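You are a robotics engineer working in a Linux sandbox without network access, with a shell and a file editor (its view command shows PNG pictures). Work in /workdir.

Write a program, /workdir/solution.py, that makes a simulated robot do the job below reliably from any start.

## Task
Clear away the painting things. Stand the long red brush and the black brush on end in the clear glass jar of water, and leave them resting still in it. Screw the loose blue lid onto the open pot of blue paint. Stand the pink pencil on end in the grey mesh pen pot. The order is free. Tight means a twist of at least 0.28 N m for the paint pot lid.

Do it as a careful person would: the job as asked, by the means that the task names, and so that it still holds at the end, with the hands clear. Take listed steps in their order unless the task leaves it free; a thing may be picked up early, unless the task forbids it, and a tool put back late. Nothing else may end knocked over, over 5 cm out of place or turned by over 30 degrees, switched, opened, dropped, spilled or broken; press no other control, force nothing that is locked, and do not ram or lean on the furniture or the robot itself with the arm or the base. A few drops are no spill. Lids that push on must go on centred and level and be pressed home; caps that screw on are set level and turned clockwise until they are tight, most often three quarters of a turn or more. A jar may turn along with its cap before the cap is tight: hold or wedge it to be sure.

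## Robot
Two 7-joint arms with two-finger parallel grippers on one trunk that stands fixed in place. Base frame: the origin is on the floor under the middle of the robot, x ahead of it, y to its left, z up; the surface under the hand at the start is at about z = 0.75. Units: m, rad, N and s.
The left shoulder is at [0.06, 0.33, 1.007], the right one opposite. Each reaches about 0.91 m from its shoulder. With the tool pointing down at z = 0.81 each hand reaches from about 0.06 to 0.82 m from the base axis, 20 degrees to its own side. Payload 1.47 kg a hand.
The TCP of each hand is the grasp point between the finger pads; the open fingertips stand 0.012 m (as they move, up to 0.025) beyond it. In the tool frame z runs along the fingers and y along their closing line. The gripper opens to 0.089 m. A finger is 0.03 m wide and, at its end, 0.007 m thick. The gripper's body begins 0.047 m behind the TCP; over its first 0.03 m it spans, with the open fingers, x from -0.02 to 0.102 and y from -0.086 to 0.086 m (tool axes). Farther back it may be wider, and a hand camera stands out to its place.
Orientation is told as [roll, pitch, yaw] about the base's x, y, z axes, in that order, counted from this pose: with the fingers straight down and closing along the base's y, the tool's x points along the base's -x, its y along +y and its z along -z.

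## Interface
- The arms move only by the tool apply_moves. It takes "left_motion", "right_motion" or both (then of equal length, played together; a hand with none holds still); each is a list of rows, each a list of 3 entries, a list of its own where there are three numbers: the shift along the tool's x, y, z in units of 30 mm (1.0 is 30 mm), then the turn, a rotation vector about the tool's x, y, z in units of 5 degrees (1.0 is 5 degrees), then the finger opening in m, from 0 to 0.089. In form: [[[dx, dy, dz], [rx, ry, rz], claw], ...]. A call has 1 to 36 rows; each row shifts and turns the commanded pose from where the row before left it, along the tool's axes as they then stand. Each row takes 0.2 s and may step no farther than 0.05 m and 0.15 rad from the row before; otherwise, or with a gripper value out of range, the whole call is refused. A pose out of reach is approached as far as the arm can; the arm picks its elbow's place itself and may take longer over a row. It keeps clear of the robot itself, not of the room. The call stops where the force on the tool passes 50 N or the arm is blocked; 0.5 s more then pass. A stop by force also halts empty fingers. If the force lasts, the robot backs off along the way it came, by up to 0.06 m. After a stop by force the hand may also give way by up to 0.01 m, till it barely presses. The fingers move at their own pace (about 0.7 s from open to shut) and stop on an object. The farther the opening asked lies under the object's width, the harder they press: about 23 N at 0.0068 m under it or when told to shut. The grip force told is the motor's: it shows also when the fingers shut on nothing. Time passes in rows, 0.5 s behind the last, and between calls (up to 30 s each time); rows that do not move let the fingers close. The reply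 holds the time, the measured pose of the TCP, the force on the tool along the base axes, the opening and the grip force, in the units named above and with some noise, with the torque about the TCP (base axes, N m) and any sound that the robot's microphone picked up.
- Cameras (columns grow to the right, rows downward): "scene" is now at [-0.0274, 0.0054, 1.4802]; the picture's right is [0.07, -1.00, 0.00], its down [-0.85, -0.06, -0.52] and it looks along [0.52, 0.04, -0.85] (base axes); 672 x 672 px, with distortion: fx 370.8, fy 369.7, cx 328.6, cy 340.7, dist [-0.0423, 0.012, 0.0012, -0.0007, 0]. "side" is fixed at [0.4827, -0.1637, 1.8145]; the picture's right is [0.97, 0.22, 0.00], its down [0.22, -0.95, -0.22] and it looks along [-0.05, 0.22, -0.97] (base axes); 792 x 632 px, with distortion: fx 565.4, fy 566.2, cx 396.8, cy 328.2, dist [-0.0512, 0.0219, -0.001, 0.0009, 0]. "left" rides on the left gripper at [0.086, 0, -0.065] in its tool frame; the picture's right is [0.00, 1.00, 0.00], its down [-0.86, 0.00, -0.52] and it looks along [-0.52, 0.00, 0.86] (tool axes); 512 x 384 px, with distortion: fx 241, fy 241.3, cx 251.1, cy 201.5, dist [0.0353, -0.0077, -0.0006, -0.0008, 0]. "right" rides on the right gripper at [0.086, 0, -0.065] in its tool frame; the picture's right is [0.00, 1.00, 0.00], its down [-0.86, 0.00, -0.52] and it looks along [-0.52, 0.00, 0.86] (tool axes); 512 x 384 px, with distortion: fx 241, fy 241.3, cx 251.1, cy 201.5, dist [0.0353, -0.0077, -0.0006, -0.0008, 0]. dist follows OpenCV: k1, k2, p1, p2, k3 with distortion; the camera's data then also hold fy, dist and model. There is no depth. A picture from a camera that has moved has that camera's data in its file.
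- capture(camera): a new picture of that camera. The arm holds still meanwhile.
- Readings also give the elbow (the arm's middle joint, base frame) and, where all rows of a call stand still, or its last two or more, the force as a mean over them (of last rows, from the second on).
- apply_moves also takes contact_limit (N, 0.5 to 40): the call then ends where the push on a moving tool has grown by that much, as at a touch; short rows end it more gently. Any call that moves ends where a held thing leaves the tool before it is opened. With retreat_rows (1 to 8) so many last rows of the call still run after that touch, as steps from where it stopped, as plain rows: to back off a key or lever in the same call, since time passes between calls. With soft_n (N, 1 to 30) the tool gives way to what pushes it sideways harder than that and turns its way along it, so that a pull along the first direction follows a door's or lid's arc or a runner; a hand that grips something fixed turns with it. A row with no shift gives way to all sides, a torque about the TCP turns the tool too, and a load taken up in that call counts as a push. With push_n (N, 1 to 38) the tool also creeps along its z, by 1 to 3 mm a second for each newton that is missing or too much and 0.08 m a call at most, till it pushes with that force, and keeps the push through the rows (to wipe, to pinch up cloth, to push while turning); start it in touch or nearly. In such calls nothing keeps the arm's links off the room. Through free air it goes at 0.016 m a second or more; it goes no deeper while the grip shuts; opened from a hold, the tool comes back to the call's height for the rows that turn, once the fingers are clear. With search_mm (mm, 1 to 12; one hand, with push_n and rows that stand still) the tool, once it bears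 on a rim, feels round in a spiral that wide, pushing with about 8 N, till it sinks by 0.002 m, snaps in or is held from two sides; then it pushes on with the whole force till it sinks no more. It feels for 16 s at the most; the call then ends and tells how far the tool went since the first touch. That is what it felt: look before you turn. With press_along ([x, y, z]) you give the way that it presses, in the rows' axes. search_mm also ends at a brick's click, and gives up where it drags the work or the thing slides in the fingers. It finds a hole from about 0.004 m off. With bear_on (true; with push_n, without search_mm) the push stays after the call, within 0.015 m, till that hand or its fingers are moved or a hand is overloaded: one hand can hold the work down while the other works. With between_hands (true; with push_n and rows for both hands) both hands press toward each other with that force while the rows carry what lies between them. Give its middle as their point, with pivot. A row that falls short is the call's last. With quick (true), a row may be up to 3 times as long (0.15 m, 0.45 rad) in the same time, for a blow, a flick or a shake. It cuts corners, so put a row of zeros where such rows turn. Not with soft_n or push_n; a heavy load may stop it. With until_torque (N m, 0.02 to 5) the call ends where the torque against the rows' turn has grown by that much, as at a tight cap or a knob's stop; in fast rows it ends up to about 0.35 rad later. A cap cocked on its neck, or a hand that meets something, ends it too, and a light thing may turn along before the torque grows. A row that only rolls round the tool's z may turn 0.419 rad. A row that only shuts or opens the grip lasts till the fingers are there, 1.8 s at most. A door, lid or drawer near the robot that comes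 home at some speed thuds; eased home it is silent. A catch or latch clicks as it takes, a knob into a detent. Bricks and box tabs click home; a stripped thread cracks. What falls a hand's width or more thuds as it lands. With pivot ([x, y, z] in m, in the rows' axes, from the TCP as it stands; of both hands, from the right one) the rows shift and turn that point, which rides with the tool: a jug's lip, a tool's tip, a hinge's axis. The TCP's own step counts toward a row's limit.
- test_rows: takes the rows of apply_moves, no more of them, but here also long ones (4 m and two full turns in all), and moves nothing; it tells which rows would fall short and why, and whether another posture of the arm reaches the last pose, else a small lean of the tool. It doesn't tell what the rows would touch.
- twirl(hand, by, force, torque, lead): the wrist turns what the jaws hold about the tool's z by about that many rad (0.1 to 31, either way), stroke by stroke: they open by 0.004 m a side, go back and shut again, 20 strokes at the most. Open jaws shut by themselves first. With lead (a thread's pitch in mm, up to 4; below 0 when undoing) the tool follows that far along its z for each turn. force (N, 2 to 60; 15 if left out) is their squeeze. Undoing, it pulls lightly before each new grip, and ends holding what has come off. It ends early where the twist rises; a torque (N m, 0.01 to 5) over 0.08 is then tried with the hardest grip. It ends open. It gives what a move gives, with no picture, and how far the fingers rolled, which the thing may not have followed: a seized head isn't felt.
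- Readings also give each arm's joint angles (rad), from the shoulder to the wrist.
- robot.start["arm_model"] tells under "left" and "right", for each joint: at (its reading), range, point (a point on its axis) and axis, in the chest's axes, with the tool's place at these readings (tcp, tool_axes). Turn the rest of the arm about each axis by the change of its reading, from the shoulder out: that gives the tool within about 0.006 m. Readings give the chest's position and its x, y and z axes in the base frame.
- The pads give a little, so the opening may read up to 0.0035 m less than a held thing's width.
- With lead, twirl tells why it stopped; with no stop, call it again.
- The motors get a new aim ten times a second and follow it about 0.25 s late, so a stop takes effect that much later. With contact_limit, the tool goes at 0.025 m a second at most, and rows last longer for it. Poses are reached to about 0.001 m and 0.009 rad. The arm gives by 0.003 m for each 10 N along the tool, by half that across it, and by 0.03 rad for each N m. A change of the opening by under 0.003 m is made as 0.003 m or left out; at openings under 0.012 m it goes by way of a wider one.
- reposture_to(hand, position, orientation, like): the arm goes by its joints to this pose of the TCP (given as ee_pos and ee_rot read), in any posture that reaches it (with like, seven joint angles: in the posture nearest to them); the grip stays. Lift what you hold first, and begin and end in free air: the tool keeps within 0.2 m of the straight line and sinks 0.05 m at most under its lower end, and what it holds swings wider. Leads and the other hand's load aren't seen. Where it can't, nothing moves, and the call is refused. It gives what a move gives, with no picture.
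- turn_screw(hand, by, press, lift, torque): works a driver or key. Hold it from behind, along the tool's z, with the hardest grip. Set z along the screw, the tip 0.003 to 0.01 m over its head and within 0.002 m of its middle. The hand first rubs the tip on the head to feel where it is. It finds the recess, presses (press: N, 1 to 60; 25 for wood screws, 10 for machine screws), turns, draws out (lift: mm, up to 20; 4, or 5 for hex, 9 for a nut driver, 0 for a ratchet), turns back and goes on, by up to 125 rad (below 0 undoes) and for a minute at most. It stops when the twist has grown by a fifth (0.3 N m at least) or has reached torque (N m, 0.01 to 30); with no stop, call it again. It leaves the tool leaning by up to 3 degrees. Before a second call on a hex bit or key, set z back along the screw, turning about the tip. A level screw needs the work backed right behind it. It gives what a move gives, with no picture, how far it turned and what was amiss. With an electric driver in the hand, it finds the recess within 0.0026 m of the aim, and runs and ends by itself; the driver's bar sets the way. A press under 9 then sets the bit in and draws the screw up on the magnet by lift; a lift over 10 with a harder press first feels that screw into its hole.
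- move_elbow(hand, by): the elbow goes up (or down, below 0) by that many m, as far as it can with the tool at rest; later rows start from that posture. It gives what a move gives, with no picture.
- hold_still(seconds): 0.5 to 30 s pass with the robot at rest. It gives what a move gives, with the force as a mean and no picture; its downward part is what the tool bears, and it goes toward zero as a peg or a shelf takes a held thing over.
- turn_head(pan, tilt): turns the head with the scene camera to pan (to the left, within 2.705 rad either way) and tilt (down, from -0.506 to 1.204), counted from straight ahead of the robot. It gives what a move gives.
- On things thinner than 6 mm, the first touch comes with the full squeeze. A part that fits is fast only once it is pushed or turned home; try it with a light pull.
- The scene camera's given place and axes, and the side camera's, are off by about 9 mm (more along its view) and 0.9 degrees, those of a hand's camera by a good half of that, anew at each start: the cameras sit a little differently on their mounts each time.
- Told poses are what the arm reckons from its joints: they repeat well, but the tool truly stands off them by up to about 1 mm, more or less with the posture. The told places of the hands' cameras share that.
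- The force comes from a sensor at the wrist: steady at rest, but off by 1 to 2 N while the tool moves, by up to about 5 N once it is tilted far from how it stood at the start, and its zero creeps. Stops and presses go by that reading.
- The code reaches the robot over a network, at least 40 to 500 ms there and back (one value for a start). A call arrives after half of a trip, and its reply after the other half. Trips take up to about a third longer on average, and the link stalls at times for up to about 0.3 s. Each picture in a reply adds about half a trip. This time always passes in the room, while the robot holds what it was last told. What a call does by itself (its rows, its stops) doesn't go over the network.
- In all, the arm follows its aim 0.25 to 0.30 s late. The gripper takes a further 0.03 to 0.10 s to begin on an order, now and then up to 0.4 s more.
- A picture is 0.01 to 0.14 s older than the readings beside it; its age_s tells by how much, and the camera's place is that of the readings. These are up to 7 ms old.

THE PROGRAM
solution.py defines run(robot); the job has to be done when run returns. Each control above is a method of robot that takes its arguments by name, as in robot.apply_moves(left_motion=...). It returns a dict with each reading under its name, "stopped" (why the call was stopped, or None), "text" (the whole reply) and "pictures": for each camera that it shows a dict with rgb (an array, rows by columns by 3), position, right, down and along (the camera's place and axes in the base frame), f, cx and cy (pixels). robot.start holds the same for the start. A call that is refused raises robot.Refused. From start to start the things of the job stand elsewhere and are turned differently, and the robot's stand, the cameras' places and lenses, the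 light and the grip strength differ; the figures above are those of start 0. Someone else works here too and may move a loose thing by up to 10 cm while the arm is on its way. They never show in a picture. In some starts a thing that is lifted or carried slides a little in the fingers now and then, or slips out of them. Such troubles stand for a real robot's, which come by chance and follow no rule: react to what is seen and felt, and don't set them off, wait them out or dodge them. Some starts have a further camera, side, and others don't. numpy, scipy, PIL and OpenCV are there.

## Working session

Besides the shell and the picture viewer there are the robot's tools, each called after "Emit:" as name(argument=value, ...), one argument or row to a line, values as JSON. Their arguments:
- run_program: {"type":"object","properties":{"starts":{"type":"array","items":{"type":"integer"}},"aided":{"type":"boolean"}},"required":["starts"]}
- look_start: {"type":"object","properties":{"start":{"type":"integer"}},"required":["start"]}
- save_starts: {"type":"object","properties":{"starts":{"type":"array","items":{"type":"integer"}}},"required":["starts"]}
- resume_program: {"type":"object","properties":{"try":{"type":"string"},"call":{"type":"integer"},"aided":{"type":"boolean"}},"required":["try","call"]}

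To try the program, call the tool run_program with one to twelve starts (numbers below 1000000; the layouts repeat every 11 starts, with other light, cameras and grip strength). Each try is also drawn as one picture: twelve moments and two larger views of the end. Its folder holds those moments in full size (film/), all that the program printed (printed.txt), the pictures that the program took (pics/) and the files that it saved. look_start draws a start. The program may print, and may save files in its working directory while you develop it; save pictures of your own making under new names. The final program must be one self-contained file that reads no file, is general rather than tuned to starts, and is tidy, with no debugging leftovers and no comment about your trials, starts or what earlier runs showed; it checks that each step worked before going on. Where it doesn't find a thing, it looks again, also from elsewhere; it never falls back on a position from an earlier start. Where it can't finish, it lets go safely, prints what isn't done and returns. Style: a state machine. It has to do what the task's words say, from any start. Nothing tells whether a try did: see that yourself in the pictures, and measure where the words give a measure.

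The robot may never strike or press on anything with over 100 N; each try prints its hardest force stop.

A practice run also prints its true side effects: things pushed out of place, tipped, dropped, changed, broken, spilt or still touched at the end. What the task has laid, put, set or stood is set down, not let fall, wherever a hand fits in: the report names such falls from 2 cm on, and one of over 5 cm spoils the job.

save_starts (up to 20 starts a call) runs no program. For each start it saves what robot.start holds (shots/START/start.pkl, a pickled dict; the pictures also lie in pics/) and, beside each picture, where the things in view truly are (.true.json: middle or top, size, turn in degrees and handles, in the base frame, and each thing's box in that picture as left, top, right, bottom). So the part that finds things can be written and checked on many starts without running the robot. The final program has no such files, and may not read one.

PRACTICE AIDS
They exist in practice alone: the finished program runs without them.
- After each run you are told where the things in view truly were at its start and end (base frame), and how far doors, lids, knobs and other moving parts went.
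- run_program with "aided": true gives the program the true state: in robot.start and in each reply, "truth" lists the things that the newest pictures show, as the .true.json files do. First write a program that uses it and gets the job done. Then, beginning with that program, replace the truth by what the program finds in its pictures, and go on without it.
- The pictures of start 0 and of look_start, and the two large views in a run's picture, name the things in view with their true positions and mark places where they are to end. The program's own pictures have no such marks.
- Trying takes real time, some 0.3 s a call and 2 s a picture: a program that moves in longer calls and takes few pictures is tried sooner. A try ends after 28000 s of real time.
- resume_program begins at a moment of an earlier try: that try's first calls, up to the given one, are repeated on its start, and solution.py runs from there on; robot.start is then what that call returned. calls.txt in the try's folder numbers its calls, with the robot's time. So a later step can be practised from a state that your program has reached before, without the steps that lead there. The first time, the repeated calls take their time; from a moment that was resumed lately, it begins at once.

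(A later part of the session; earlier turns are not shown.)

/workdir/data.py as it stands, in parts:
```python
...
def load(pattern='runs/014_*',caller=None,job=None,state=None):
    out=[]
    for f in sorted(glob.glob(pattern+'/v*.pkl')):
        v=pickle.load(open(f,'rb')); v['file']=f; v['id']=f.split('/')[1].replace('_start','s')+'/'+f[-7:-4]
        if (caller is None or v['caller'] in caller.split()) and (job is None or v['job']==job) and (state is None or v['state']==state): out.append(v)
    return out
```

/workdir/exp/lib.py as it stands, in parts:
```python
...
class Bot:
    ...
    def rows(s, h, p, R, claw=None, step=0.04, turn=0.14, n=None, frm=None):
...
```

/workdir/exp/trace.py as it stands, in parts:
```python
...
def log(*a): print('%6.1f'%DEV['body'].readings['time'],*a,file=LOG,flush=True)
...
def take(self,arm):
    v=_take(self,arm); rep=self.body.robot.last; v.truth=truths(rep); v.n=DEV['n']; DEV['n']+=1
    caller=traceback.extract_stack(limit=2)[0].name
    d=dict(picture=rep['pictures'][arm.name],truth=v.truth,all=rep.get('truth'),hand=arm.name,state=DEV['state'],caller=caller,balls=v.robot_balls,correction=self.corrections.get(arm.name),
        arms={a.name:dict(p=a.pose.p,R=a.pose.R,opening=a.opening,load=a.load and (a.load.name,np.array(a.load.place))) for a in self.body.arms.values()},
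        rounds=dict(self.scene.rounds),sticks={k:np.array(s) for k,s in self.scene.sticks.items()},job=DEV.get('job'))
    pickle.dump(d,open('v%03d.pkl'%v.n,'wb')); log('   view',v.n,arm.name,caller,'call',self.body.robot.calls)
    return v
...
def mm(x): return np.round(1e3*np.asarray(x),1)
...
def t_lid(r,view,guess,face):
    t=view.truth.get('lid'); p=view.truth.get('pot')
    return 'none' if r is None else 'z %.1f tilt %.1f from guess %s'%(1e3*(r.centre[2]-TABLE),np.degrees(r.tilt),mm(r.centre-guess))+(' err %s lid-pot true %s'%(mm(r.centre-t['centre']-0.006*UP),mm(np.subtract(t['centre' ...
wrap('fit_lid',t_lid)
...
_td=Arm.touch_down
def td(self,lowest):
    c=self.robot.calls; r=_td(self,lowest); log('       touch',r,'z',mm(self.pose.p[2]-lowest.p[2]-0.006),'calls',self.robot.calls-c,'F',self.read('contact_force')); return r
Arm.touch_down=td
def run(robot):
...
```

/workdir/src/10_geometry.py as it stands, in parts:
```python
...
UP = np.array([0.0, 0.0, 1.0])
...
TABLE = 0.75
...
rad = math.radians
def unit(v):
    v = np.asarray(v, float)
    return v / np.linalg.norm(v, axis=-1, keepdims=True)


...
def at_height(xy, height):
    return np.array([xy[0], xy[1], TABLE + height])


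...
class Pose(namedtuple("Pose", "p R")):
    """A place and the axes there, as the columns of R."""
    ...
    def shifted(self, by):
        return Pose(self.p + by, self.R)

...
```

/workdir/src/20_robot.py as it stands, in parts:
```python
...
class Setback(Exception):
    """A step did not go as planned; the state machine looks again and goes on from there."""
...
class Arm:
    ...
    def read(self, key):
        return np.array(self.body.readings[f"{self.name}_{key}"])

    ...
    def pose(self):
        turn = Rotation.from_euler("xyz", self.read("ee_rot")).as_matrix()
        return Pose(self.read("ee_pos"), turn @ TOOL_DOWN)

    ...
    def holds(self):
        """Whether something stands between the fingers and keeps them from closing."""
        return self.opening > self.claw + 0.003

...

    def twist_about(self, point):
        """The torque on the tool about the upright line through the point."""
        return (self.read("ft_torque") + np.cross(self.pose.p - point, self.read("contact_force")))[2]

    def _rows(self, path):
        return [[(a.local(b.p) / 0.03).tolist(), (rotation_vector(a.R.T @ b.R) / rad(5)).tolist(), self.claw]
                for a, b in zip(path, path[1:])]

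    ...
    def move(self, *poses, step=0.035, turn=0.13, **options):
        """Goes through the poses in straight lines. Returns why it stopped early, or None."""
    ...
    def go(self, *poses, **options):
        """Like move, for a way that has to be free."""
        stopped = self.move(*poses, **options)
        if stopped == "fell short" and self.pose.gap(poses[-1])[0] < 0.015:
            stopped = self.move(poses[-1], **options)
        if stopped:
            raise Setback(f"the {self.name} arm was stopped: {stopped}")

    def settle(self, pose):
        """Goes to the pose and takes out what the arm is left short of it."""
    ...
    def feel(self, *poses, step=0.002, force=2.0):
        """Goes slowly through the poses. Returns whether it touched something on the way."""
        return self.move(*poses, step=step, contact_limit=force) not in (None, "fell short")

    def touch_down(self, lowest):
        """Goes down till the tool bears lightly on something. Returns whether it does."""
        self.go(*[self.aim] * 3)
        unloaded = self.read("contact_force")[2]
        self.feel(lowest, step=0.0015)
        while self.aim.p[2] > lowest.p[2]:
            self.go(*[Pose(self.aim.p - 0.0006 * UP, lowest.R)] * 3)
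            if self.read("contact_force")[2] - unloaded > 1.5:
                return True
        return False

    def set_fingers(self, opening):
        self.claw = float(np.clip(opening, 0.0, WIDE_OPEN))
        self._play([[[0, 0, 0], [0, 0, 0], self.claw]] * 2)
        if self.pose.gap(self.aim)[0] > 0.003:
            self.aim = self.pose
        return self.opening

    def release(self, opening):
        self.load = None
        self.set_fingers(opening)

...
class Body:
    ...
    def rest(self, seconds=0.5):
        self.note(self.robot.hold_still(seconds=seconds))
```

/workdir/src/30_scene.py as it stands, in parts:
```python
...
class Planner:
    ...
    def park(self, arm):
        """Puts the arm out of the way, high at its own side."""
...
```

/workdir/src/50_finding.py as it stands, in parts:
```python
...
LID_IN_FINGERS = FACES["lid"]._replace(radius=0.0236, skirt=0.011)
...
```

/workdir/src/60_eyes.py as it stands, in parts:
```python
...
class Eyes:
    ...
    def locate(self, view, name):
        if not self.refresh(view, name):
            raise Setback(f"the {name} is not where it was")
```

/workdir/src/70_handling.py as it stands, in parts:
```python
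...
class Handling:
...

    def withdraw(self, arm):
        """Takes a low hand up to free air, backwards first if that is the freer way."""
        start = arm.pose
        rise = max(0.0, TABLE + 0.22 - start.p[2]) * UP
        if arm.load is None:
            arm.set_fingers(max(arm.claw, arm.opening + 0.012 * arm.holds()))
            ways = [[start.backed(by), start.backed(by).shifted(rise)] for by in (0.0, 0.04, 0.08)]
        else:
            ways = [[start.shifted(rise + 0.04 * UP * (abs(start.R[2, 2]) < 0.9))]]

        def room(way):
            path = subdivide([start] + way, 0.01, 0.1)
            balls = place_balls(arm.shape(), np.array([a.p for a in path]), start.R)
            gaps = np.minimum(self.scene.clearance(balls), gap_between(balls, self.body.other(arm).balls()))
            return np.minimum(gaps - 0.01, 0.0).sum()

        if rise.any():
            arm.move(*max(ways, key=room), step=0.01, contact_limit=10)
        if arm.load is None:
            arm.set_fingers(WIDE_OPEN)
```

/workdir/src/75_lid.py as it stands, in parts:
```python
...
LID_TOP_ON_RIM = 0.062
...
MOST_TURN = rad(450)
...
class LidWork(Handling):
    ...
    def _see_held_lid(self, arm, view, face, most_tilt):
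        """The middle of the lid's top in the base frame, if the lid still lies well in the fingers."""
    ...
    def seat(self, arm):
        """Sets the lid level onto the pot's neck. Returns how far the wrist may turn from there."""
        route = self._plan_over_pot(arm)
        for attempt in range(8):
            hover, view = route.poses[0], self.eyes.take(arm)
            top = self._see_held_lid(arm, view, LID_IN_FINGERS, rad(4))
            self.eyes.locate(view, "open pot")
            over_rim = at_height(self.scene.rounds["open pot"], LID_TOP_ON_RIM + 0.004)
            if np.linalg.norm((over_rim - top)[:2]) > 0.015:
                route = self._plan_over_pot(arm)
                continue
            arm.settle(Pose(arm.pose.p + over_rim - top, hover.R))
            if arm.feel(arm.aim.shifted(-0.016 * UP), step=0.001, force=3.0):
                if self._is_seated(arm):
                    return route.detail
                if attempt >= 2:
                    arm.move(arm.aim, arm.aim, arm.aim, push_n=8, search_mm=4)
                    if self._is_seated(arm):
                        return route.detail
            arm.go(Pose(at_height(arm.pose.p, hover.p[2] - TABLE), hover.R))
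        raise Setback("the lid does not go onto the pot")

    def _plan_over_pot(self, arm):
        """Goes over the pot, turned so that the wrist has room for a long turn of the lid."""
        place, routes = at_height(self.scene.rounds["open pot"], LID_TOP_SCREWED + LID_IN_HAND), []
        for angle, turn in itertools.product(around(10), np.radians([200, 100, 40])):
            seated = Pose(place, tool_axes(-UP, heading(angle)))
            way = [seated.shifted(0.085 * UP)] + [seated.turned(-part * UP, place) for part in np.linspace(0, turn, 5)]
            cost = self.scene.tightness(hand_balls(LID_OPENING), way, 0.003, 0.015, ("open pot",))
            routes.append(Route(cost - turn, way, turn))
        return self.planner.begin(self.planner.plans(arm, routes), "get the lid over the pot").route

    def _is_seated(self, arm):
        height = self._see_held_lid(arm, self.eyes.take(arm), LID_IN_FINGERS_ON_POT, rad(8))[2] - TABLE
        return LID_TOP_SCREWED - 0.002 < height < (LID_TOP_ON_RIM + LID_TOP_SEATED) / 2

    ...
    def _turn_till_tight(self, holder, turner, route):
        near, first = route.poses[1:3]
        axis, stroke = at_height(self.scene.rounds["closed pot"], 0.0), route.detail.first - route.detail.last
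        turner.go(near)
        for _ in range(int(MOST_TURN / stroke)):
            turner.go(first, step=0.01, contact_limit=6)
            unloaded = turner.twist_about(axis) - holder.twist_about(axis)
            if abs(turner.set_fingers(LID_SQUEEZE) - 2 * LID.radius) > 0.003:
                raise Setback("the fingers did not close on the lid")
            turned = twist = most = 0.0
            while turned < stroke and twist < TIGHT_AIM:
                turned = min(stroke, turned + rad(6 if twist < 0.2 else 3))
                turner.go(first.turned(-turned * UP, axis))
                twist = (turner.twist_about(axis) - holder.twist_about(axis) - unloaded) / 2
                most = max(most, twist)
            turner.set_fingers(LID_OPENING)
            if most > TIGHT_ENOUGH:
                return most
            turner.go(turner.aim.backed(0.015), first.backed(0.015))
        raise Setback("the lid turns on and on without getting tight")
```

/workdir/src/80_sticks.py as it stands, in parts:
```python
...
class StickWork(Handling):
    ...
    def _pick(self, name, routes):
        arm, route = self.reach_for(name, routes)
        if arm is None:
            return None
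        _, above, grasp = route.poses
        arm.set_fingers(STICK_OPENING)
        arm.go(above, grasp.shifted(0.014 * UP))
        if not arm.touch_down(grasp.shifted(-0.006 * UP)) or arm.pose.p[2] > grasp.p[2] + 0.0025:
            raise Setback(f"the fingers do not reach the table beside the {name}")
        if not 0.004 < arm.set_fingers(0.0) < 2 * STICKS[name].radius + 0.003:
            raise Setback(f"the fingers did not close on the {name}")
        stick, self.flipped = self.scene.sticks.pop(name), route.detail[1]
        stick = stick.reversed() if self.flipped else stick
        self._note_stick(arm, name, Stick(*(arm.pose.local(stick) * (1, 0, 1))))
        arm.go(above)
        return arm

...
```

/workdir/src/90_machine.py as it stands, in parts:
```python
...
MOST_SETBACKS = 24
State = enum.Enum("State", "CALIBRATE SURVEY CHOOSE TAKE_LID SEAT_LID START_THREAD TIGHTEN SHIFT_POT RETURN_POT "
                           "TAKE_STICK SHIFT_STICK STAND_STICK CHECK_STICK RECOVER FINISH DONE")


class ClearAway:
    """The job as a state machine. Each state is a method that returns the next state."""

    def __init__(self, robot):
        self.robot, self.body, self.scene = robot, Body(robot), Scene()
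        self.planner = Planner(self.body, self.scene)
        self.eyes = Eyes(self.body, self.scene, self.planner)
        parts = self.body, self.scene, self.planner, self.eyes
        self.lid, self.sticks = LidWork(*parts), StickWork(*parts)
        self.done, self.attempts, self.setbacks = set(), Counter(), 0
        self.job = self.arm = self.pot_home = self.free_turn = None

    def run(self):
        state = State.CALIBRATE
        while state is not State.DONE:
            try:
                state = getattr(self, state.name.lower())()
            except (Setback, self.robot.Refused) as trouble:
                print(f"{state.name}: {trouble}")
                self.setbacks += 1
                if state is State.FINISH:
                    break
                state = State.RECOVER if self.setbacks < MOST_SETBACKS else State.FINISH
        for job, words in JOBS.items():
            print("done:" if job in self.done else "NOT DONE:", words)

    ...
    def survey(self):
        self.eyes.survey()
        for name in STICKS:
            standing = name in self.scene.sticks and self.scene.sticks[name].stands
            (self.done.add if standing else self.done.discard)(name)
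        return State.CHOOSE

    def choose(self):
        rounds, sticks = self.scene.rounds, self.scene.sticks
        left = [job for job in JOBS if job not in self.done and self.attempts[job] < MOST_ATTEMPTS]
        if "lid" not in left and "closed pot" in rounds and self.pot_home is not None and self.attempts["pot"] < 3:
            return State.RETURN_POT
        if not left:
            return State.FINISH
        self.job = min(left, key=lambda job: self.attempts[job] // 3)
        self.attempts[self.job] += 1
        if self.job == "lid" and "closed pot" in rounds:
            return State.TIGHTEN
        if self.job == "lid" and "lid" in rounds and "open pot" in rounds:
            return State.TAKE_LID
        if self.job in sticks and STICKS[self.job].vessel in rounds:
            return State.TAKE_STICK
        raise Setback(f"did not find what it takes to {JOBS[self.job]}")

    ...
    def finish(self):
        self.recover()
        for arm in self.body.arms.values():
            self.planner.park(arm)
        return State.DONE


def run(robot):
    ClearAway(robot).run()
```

```bash
cd /workdir; grep -v "  view " runs/015_start22/log.txt | cut -c1-200; grep -E "fit_|find_|touch|refresh|!!" runs/015_start25/log.txt | cut -c1-200
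```

```text
   0.0 CALIBRATE None call 0 cpu 0
   8.2    plan look at the lid left n 36 rank 0 cost 0.16 route 0.00 
  17.6        fit_mount [ 2.4 -0.9 -2.7] [-0.42 -0.14 -0.24]
  24.6    plan look at the lid right n 26 rank 0 cost 0.90 route 0.63 
  35.0        fit_mount [0.2 1.8 2.1] [-0.19 -0.    0.23]
  35.0 SURVEY None call 30 cpu 2
  48.2    scene jar [0.441 0.104] pen pot [ 0.576 -0.26 ] open pot [0.69 0.09] lid [0.501 0.2  ] | pencil [ 0.718 -0.115] black brush [ 0.571 -0.178] red brush [0.507 0.384]
  48.2 CHOOSE None call 40 cpu 8
  48.2 TAKE_LID lid call 40 cpu 8
  57.0    plan reach the lid left n 18 rank 0 cost 0.23 route 0.00 19
  57.0        refresh lid True lid [-1.2  0.4]
  65.2 SEAT_LID lid call 49 cpu 8
  68.5    plan get the lid over the pot left n 30 rank 0 cost -2.74 route -3.49 3.490658503988659
  68.5        fit_lid z 140.6 tilt 1.2 from guess [ 0.6 -0.2  1.7] err [2.4 1.2 1.6] lid-pot true [-1. -1.]
  68.5        refresh open pot True open pot [0.5 0.3]
  76.5        fit_lid z 63.3 tilt 0.6 from guess [ 0.1 -0.3  0.4] err [2.1 1.4 1.3] lid-pot true [-1. -1.]
  78.0        fit_lid z 140.9 tilt 1.1 from guess [0.1 0.3 0.2] err [2.1 1.6 0.9] lid-pot true [-1. -1.]
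  78.0        refresh open pot True open pot [-0.1 -0.3]
  84.2        fit_lid z 62.6 tilt 0.4 from guess [-1.  -0.  -0.8] err [0.9 1.4 0.6] lid-pot true [ 0. -1.]
  85.6        fit_lid z 140.1 tilt 1.5 from guess [1.7 0.1 1.8] err [1.9 1.9 1.1] lid-pot true [ 0. -1.]
  85.6        refresh open pot True open pot [ 0.4 -0.4]
  91.5        fit_lid z 62.8 tilt 0.6 from guess [-1.3 -0.1 -1.5] err [1.5 1.6 0.8] lid-pot true [-1. -2.]
  91.5    stopped apply_moves 75 stopped in row 3 (left hand): it sank and bears again, or is held from two sides; the commanded pose is now the measured one
 108.0        fit_lid z 57.7 tilt 0.6 from guess [-0.1 -0.   0.3] err [0.8 1.1 0.7] lid-pot true [1. 0.]
 108.0 START_THREAD lid call 76 cpu 11
 119.5        fit_lid z 54.9 tilt 0.3 from guess [-0.4 -0.7  0.9] err [-0.6  0.8  0.9] lid-pot true [0. 0.]
 119.5 TIGHTEN lid call 82 cpu 11
 134.1        refresh closed pot True closed pot [ 1.4 -0.2]
 140.9        refresh closed pot True closed pot [ 1.  -0.4]
 176.7        fit_lid z 52.9 tilt 0.5 from guess [ 0.1  1.2 -1.1] err [ 0.9  0.5 -1.1] lid-pot true [0. 0.]
 176.7 CHOOSE lid call 126 cpu 14
 176.7 TAKE_STICK pencil call 126 cpu 14
 185.5    plan reach the pencil right n 2 rank 0 cost 1.19 route 0.53 [0.126 1.   ]
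 185.5        refresh pencil True pencil [-2.1  6.3  0. ]
 196.2        touch True z 0.7 calls 4 F [-0.2 -0.2  1.9]
 198.9 STAND_STICK pencil call 138 cpu 15
 203.4    plan the pen pot right n 97 rank 0 cost 1.75 route 1.46 [ 5.236 -0.014  0.   ]
 208.5    plan look at the pen pot left n 3 rank 0 cost 2.71 route 2.23 
 208.5        find_held 0.73 foot-guess [-0.7  0.  -0.2] err [-1.1  0.3  1.5]
 208.5        refresh pen pot True pen pot [2.2 4.1]
 222.7 CHECK_STICK pencil call 152 cpu 17
 224.8        find_standing 1.59 [0.77, 0.81] err [ 2.9  1.4 -2. ]
 227.5        find_standing 1.59 [0.77, 0.82] err [ 2.9  1.4 -2. ]
 227.5 CHOOSE pencil call 158 cpu 18
 227.5 TAKE_STICK black brush call 158 cpu 18
 227.5 SHIFT_STICK black brush call 158 cpu 18
 233.4    plan reach the black brush right n 7 rank 0 cost 1.73 route 1.40 [0.035 0.   ]
 233.4        refresh black brush True black brush [-2.3 -2.1  0. ]
 242.5        touch True z 0.4 calls 3 F [-0.9 -0.3  2.6]
 246.7    plan lay the black brush down right n 48 rank 0 cost 0.71 route 0.51 
 246.7        refresh None False
 257.1 SURVEY black brush call 176 cpu 19
 269.7    scene jar [0.44  0.105] pen pot [ 0.573 -0.261] closed pot [0.697 0.09 ] | pencil [ 0.577 -0.269]UP black brush [ 0.555 -0.12 ] red brush [0.507 0.384]
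 269.7 CHOOSE black brush call 186 cpu 25
 269.7 TAKE_STICK black brush call 186 cpu 25
 278.0    plan reach the black brush right n 3 rank 0 cost 0.42 route 0.00 [0.116 0.   ]
 278.0        refresh black brush True black brush [-2.   0.4  0. ]
 286.9        touch True z 0.5 calls 3 F [-0.6 -0.5  2.5]
 289.7 STAND_STICK black brush call 196 cpu 25
 295.6    plan the jar right n 84 rank 0 cost 1.28 route 0.83 [2.0944 0.     0.    ]
 298.9    plan look at the jar left n 53 rank 0 cost 1.90 route 1.70 
 298.9        find_held 0.44 foot-guess [ 2.5  0.  -2.3] err [1.4 0.6 0.3]
 298.9        refresh jar True jar [1.7 1.5]
 312.2 CHECK_STICK black brush call 210 cpu 27
 314.3        find_standing 0.93 [0.4, 0.53] err [-3.   0.7 -0.3]
 316.8        find_standing 0.93 [0.39, 0.53] err [-2.7  0.7 -0.3]
 316.8 CHOOSE black brush call 216 cpu 28
 316.8 TAKE_STICK red brush call 216 cpu 28
 322.6    plan reach the red brush left n 3 rank 0 cost 0.25 route 0.00 [0.126 0.   ]
 322.6        refresh red brush True red brush [ 2.1 -0.9  0. ]
 332.2        touch True z -0.5 calls 3 F [-0.2 -0.3  2.2]
 334.8 STAND_STICK red brush call 227 cpu 28
 339.1    plan the jar left n 17 rank 0 cost 1.64 route 1.15 [ 4.5379  0.014  -0.4363]
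 342.7    plan look at the jar right n 81 rank 0 cost 1.97 route 1.67 
 342.7        find_held 0.45 foot-guess [ 4.5  0.  -0.3] err [ 2.  -0.7 -0.6]
 342.7        refresh jar True jar [-2.7 -0.8]
 356.0 CHECK_STICK red brush call 242 cpu 29
 358.1        find_standing 1.24 [0.63, 0.61] err [ 1.9 -0.7  0.7]
 360.7        find_standing 1.24 [0.64, 0.61] err [ 1.9 -0.8  0.6]
 360.7 CHOOSE red brush call 248 cpu 30
 360.7 FINISH red brush call 248 cpu 30
 360.7 RECOVER red brush call 248 cpu 30
 372.3 END cpu 30
  18.1        fit_mount [1.2 2.2 2.8] [-0.02 -0.05 -0.1 ]
  35.6        fit_mount [  4.6  -1.9 -10.6] [0.05 0.1  0.2 ]
  60.1        refresh lid True lid [0.3 0.7]
  71.3        fit_lid z 140.8 tilt 1.9 from guess [1.  0.7 1.2] err [0.5 1.  0.8] lid-pot true [0. 0.]
  71.3        refresh open pot True open pot [0.5 0.3]
  79.1        fit_lid z 55.7 tilt 1.4 from guess [-2.8 -0.  -2. ] err [-2.5  0.9 -1.3] lid-pot true [0. 0.]
  90.8        fit_lid z 54.1 tilt 0.4 from guess [-0.9  1.8  0.1] err [ 1.1  0.9 -0.9] lid-pot true [0. 0.]
 103.2        refresh closed pot True closed pot [-0.7  0.3]
 109.8        refresh closed pot True closed pot [-0.7  1. ]
 150.2        fit_lid z 52.6 tilt 1.0 from guess [ 0.6 -3.  -1.4] err [ 0.3  1.1 -1.4] lid-pot true [0. 0.]
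 154.8        refresh pencil True pencil [0.2 0.3 0. ]
 164.1        touch True z 0.8 calls 3 F [-0.4  0.3  2.4]
 175.8        find_held 0.71 foot-guess [-1.9  0.  -1.9] err [-2.1 -0.1 -0.3]
 175.8        refresh pen pot True pen pot [ 0.1 -0.3]
 192.6        find_standing 1.64 [0.76, 0.87] err [-0.9 -0.3 -1.1]
 195.3        find_standing 1.64 [0.76, 0.87] err [-0.8 -0.3 -1.1]
 201.9        refresh black brush True black brush [ 0.3 -1.7  0. ]
 211.4        touch True z 0.9 calls 3 F [-0.3  0.7  2.5]
 222.8        find_held 0.43 foot-guess [ 0.8  0.  -2.6] err [ 1.6  0.2 -0.4]
 222.8        refresh jar True jar [-0.3  0.4]
 238.8        find_standing 0.84 [0.48, 0.37] err [ 1.  -0.2 -0.3]
 241.6        find_standing 0.83 [0.47, 0.36] err [ 1.  -0.1 -0.3]
 247.1        refresh red brush True red brush [-3.4 -2.8  0. ]
 257.1        touch True z 0.5 calls 3 F [-0.1 -0.4  3. ]
 271.6        find_held 0.47 foot-guess [ 0.1  0.  -3.9] err [-0.   0.5  0.3]
 271.6        refresh jar True jar [ 0.6 -1.9]
 288.0        find_standing 1.02 [0.59, 0.43] err [ 3.1  3.6 -0.7]
 290.6        find_standing 1.02 [0.59, 0.43] err [ 3.1  3.6 -0.7]
```

View /workdir/runs/015_start22/film.png

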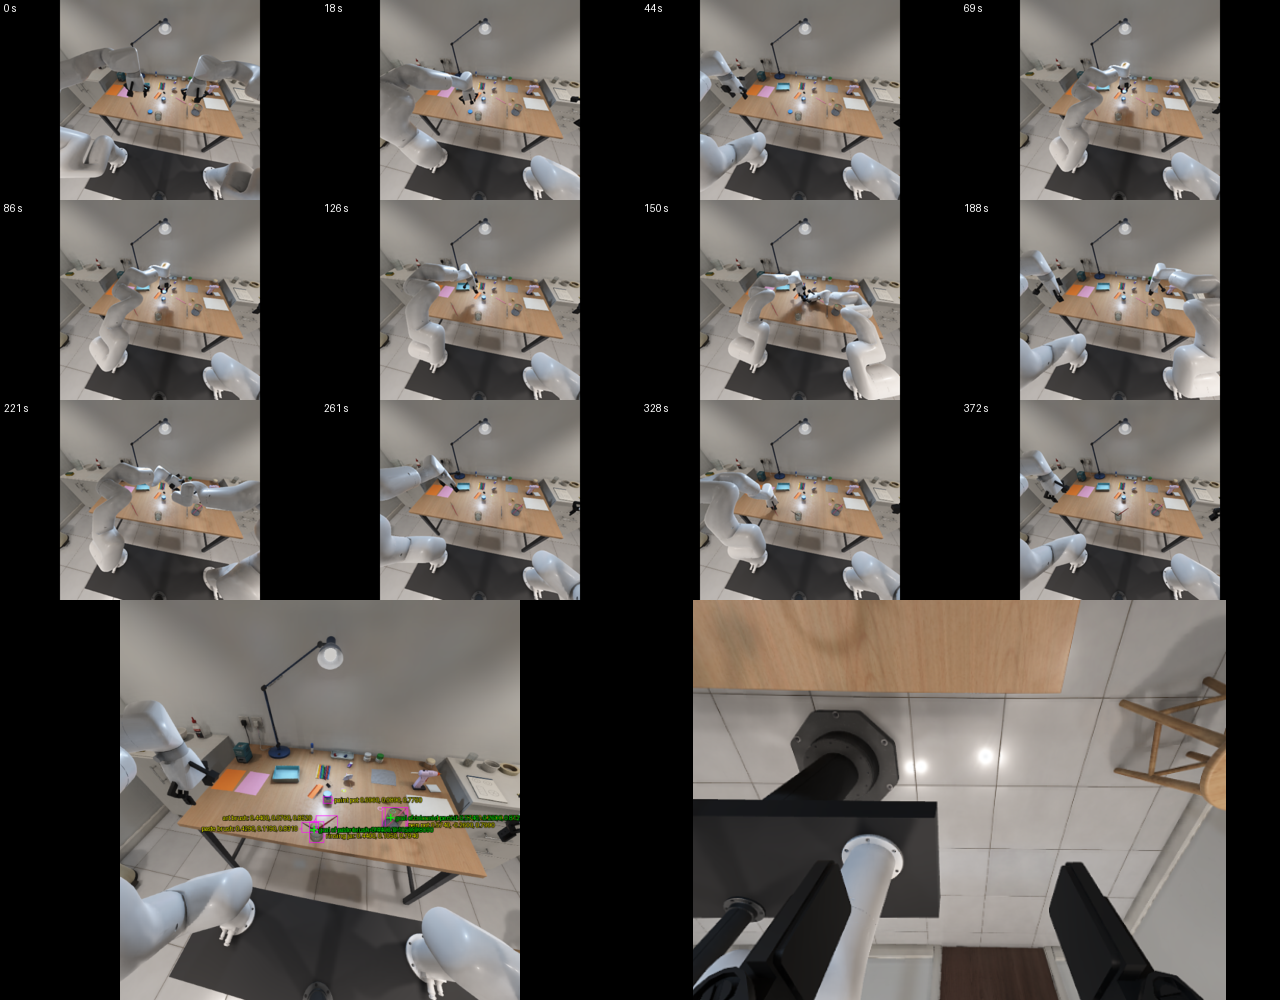

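```bash
cd /workdir && python3 - <<'E'
p='/workdir/src/20_robot.py'; s=open(p).read()
a=s.index("    def twist_about"); b=s.index("    def _rows")
s=s[:a]+'''    def wrench_about(self, point):
        """The force on the tool and its torque about the point, as two rows."""
        force = self.read("contact_force")
        return np.array([force, self.read("ft_torque") + np.cross(self.pose.p - point, force)])

'''+s[b:]
a=s.index("    def touch_down"); b=s.index("    def set_fingers")
s=s[:a]+'''    def touch_down(self, depth, force=1.5):
        """Goes down till the tool bears on something with that force, by the depth at most.

        Returns where the push acts, as a level shift from the TCP, or None if nothing is met."""
        start = self.aim
        self.go(*[start] * 3)
        unloaded = self.wrench_about(self.pose.p)
        self.feel(start.shifted(-depth * UP), step=0.0012)
        for z in np.arange(self.aim.p[2] - 0.0006, start.p[2] - depth, -0.0006):
            self.go(*[Pose(np.append(start.p[:2], z), start.R)] * 3)
            push, torque = self.wrench_about(self.pose.p) - unloaded
            if push[2] > force:
                return np.cross(UP, torque) / push[2]
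        return None

'''+s[b:]
open(p,'w').write(s)

p='/workdir/src/80_sticks.py'; s=open(p).read()
s=s.replace("if not arm.touch_down(grasp.shifted(-0.006 * UP)) or arm.pose.p[2] > grasp.p[2] + 0.0025:","if arm.touch_down(0.02) is None or arm.pose.p[2] > grasp.p[2] + 0.003:")
open(p,'w').write(s)

p='/workdir/src/75_lid.py'; s=open(p).read()
a=s.index("        route = self._plan_over_pot(arm)\n        for attempt"); b=s.index("    def _plan_over_pot")
s=s[:a]+'''        route, nudge, misses = self._plan_over_pot(arm), np.zeros(3), 0
        for _ in range(10):
            hover, view = route.poses[0], self.eyes.take(arm)
            top = self._see_held_lid(arm, view, LID_IN_FINGERS, rad(4))
            self.eyes.locate(view, "open pot")
            over_rim = at_height(self.scene.rounds["open pot"], LID_TOP_ON_RIM + 0.005)
            if np.linalg.norm((over_rim - top)[:2]) > 0.015:
                route = self._plan_over_pot(arm)
                continue
            arm.settle(Pose(arm.pose.p + over_rim + nudge - top, hover.R))
            bearing = arm.touch_down(0.018, force=3.0)
            if bearing is not None:
                if self._is_seated(arm):
                    return route.detail
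                # A lid that is off centre bears on the rim with the side to which it has to go.
                nudge += 0.0011 * unit(bearing - (top - hover.p) * (1, 1, 0))
                misses += 1
                if misses > 3:
                    arm.move(arm.aim, arm.aim, arm.aim, push_n=8, search_mm=4)
                    if self._is_seated(arm):
                        return route.detail
            arm.go(Pose(at_height(arm.pose.p, hover.p[2] - TABLE), hover.R))
        raise Setback("the lid does not go onto the pot")

'''+s[b:]
s=s.replace("nudge += 0.0011 * unit(bearing - (top - hover.p) * (1, 1, 0))","nudge += 0.0011 * unit((bearing - arm.pose.R @ arm.load.place) * (1, 1, 0))")
s=s.replace('''        turner.go(near)
        for _ in range(int(MOST_TURN / stroke)):
            turner.go(first, step=0.01, contact_limit=6)
            unloaded = turner.twist_about(axis) - holder.twist_about(axis)
''','''
        def twist_now():
            return (turner.wrench_about(axis) - holder.wrench_about(axis))[1, 2] / 2

        turner.go(near)
        for _ in range(int(MOST_TURN / stroke)):
            turner.go(first, step=0.01, contact_limit=6)
            unloaded = twist_now()
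''').replace("twist = (turner.twist_about(axis) - holder.twist_about(axis) - unloaded) / 2","twist = twist_now() - unloaded")
open(p,'w').write(s)

p='/workdir/src/70_handling.py'; s=open(p).read()
s=s.replace('''    def withdraw(self''','''    def let_go(self, arm):
        """As a last resort, lowers what the hand holds where it is and opens only once it is borne."""
        start = arm.pose
        if arm.feel(Pose(at_height(start.p, 0.0), start.R), step=0.005):
            arm.release(arm.opening + 0.014)
            arm.move(start)

    def withdraw(self''')
open(p,'w').write(s)

p='/workdir/src/90_machine.py'; s=open(p).read()
s=s.replace('''RECOVER FINISH DONE")''','''RECOVER FINISH LET_GO DONE")''')
s=s.replace('''                if state is State.FINISH:
                    break
                state = State.RECOVER if self.setbacks < MOST_SETBACKS else State.FINISH
''','''                state = LAST_RESORT.get(state, State.RECOVER if self.setbacks < MOST_SETBACKS else State.FINISH)
''')
s=s.replace('''

class ClearAway:''','''LAST_RESORT = {State.FINISH: State.LET_GO, State.LET_GO: State.DONE}


class ClearAway:''')
s=s.replace('''        self.job = self.arm = self.pot_home = self.free_turn = None
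''','''        self.job = self.arm = self.pot_home = self.free_turn = None
        self.just_surveyed = False
''')
s=s.replace('''            (self.done.add if standing else self.done.discard)(name)
        return State.CHOOSE
''','''            (self.done.add if standing else self.done.discard)(name)
        if "closed pot" not in self.scene.rounds:
            self.done.discard("lid")
        self.just_surveyed = True
        return State.CHOOSE
''')
s=s.replace('''        if "lid" not in left and "closed pot"''','''        just_surveyed, self.just_surveyed = self.just_surveyed, False
        if "lid" not in left and "closed pot"''')
s=s.replace('''        if not left:
            return State.FINISH
''','''        if not left:
            return State.FINISH if just_surveyed else State.SURVEY
''')
s=s.replace('''            self.planner.park(arm)
        return State.DONE
''','''            self.planner.park(arm)
        self.body.rest(2.0)
        return State.DONE

    def let_go(self):
        for arm in self.body.arms.values():
            if arm.load and arm.holds():
                self.sticks.let_go(arm)
        return State.DONE
''')
open(p,'w').write(s)
p='exp/trace.py'; s=open(p).read()
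a=s.index("def td("); b=s.index("Arm.touch_down=td")
s=s[:a]+'''def td(self,depth,force=1.5):
    c=self.robot.calls; z=self.pose.p[2]; r=_td(self,depth,force); log('       touch','sank',mm(z-self.pose.p[2]),'calls',self.robot.calls-c,'F',self.read('contact_force'),'at',None if r is None else mm(r)[:2]); return r
'''+s[b:]
s=s.replace("(' err %s lid-pot true %s'","(' err %s lid-pot true %s'")
open(p,'w').write(s)
E
./build.sh trace
cat > sumry.sh <<'E'
#!/bin/bash
# ./sumry.sh TRY : setbacks and retries of each start
for d in runs/$1_start*; do echo "== $d seats $(grep -c 'refresh open pot' $d/log.txt) looks $(grep -c 'plan look at the \(jar\|pen\)' $d/log.txt) surveys $(grep -c '^ *[0-9.]* SURVEY' $d/log.txt) $(grep END $d/log.txt)"; grep -E '!!|sound|noplan|none|refused|SHIFT' $d/log.txt | cut -c1-170; done
E
chmod +x sumry.sh
```

```text
1962 solution.py
```

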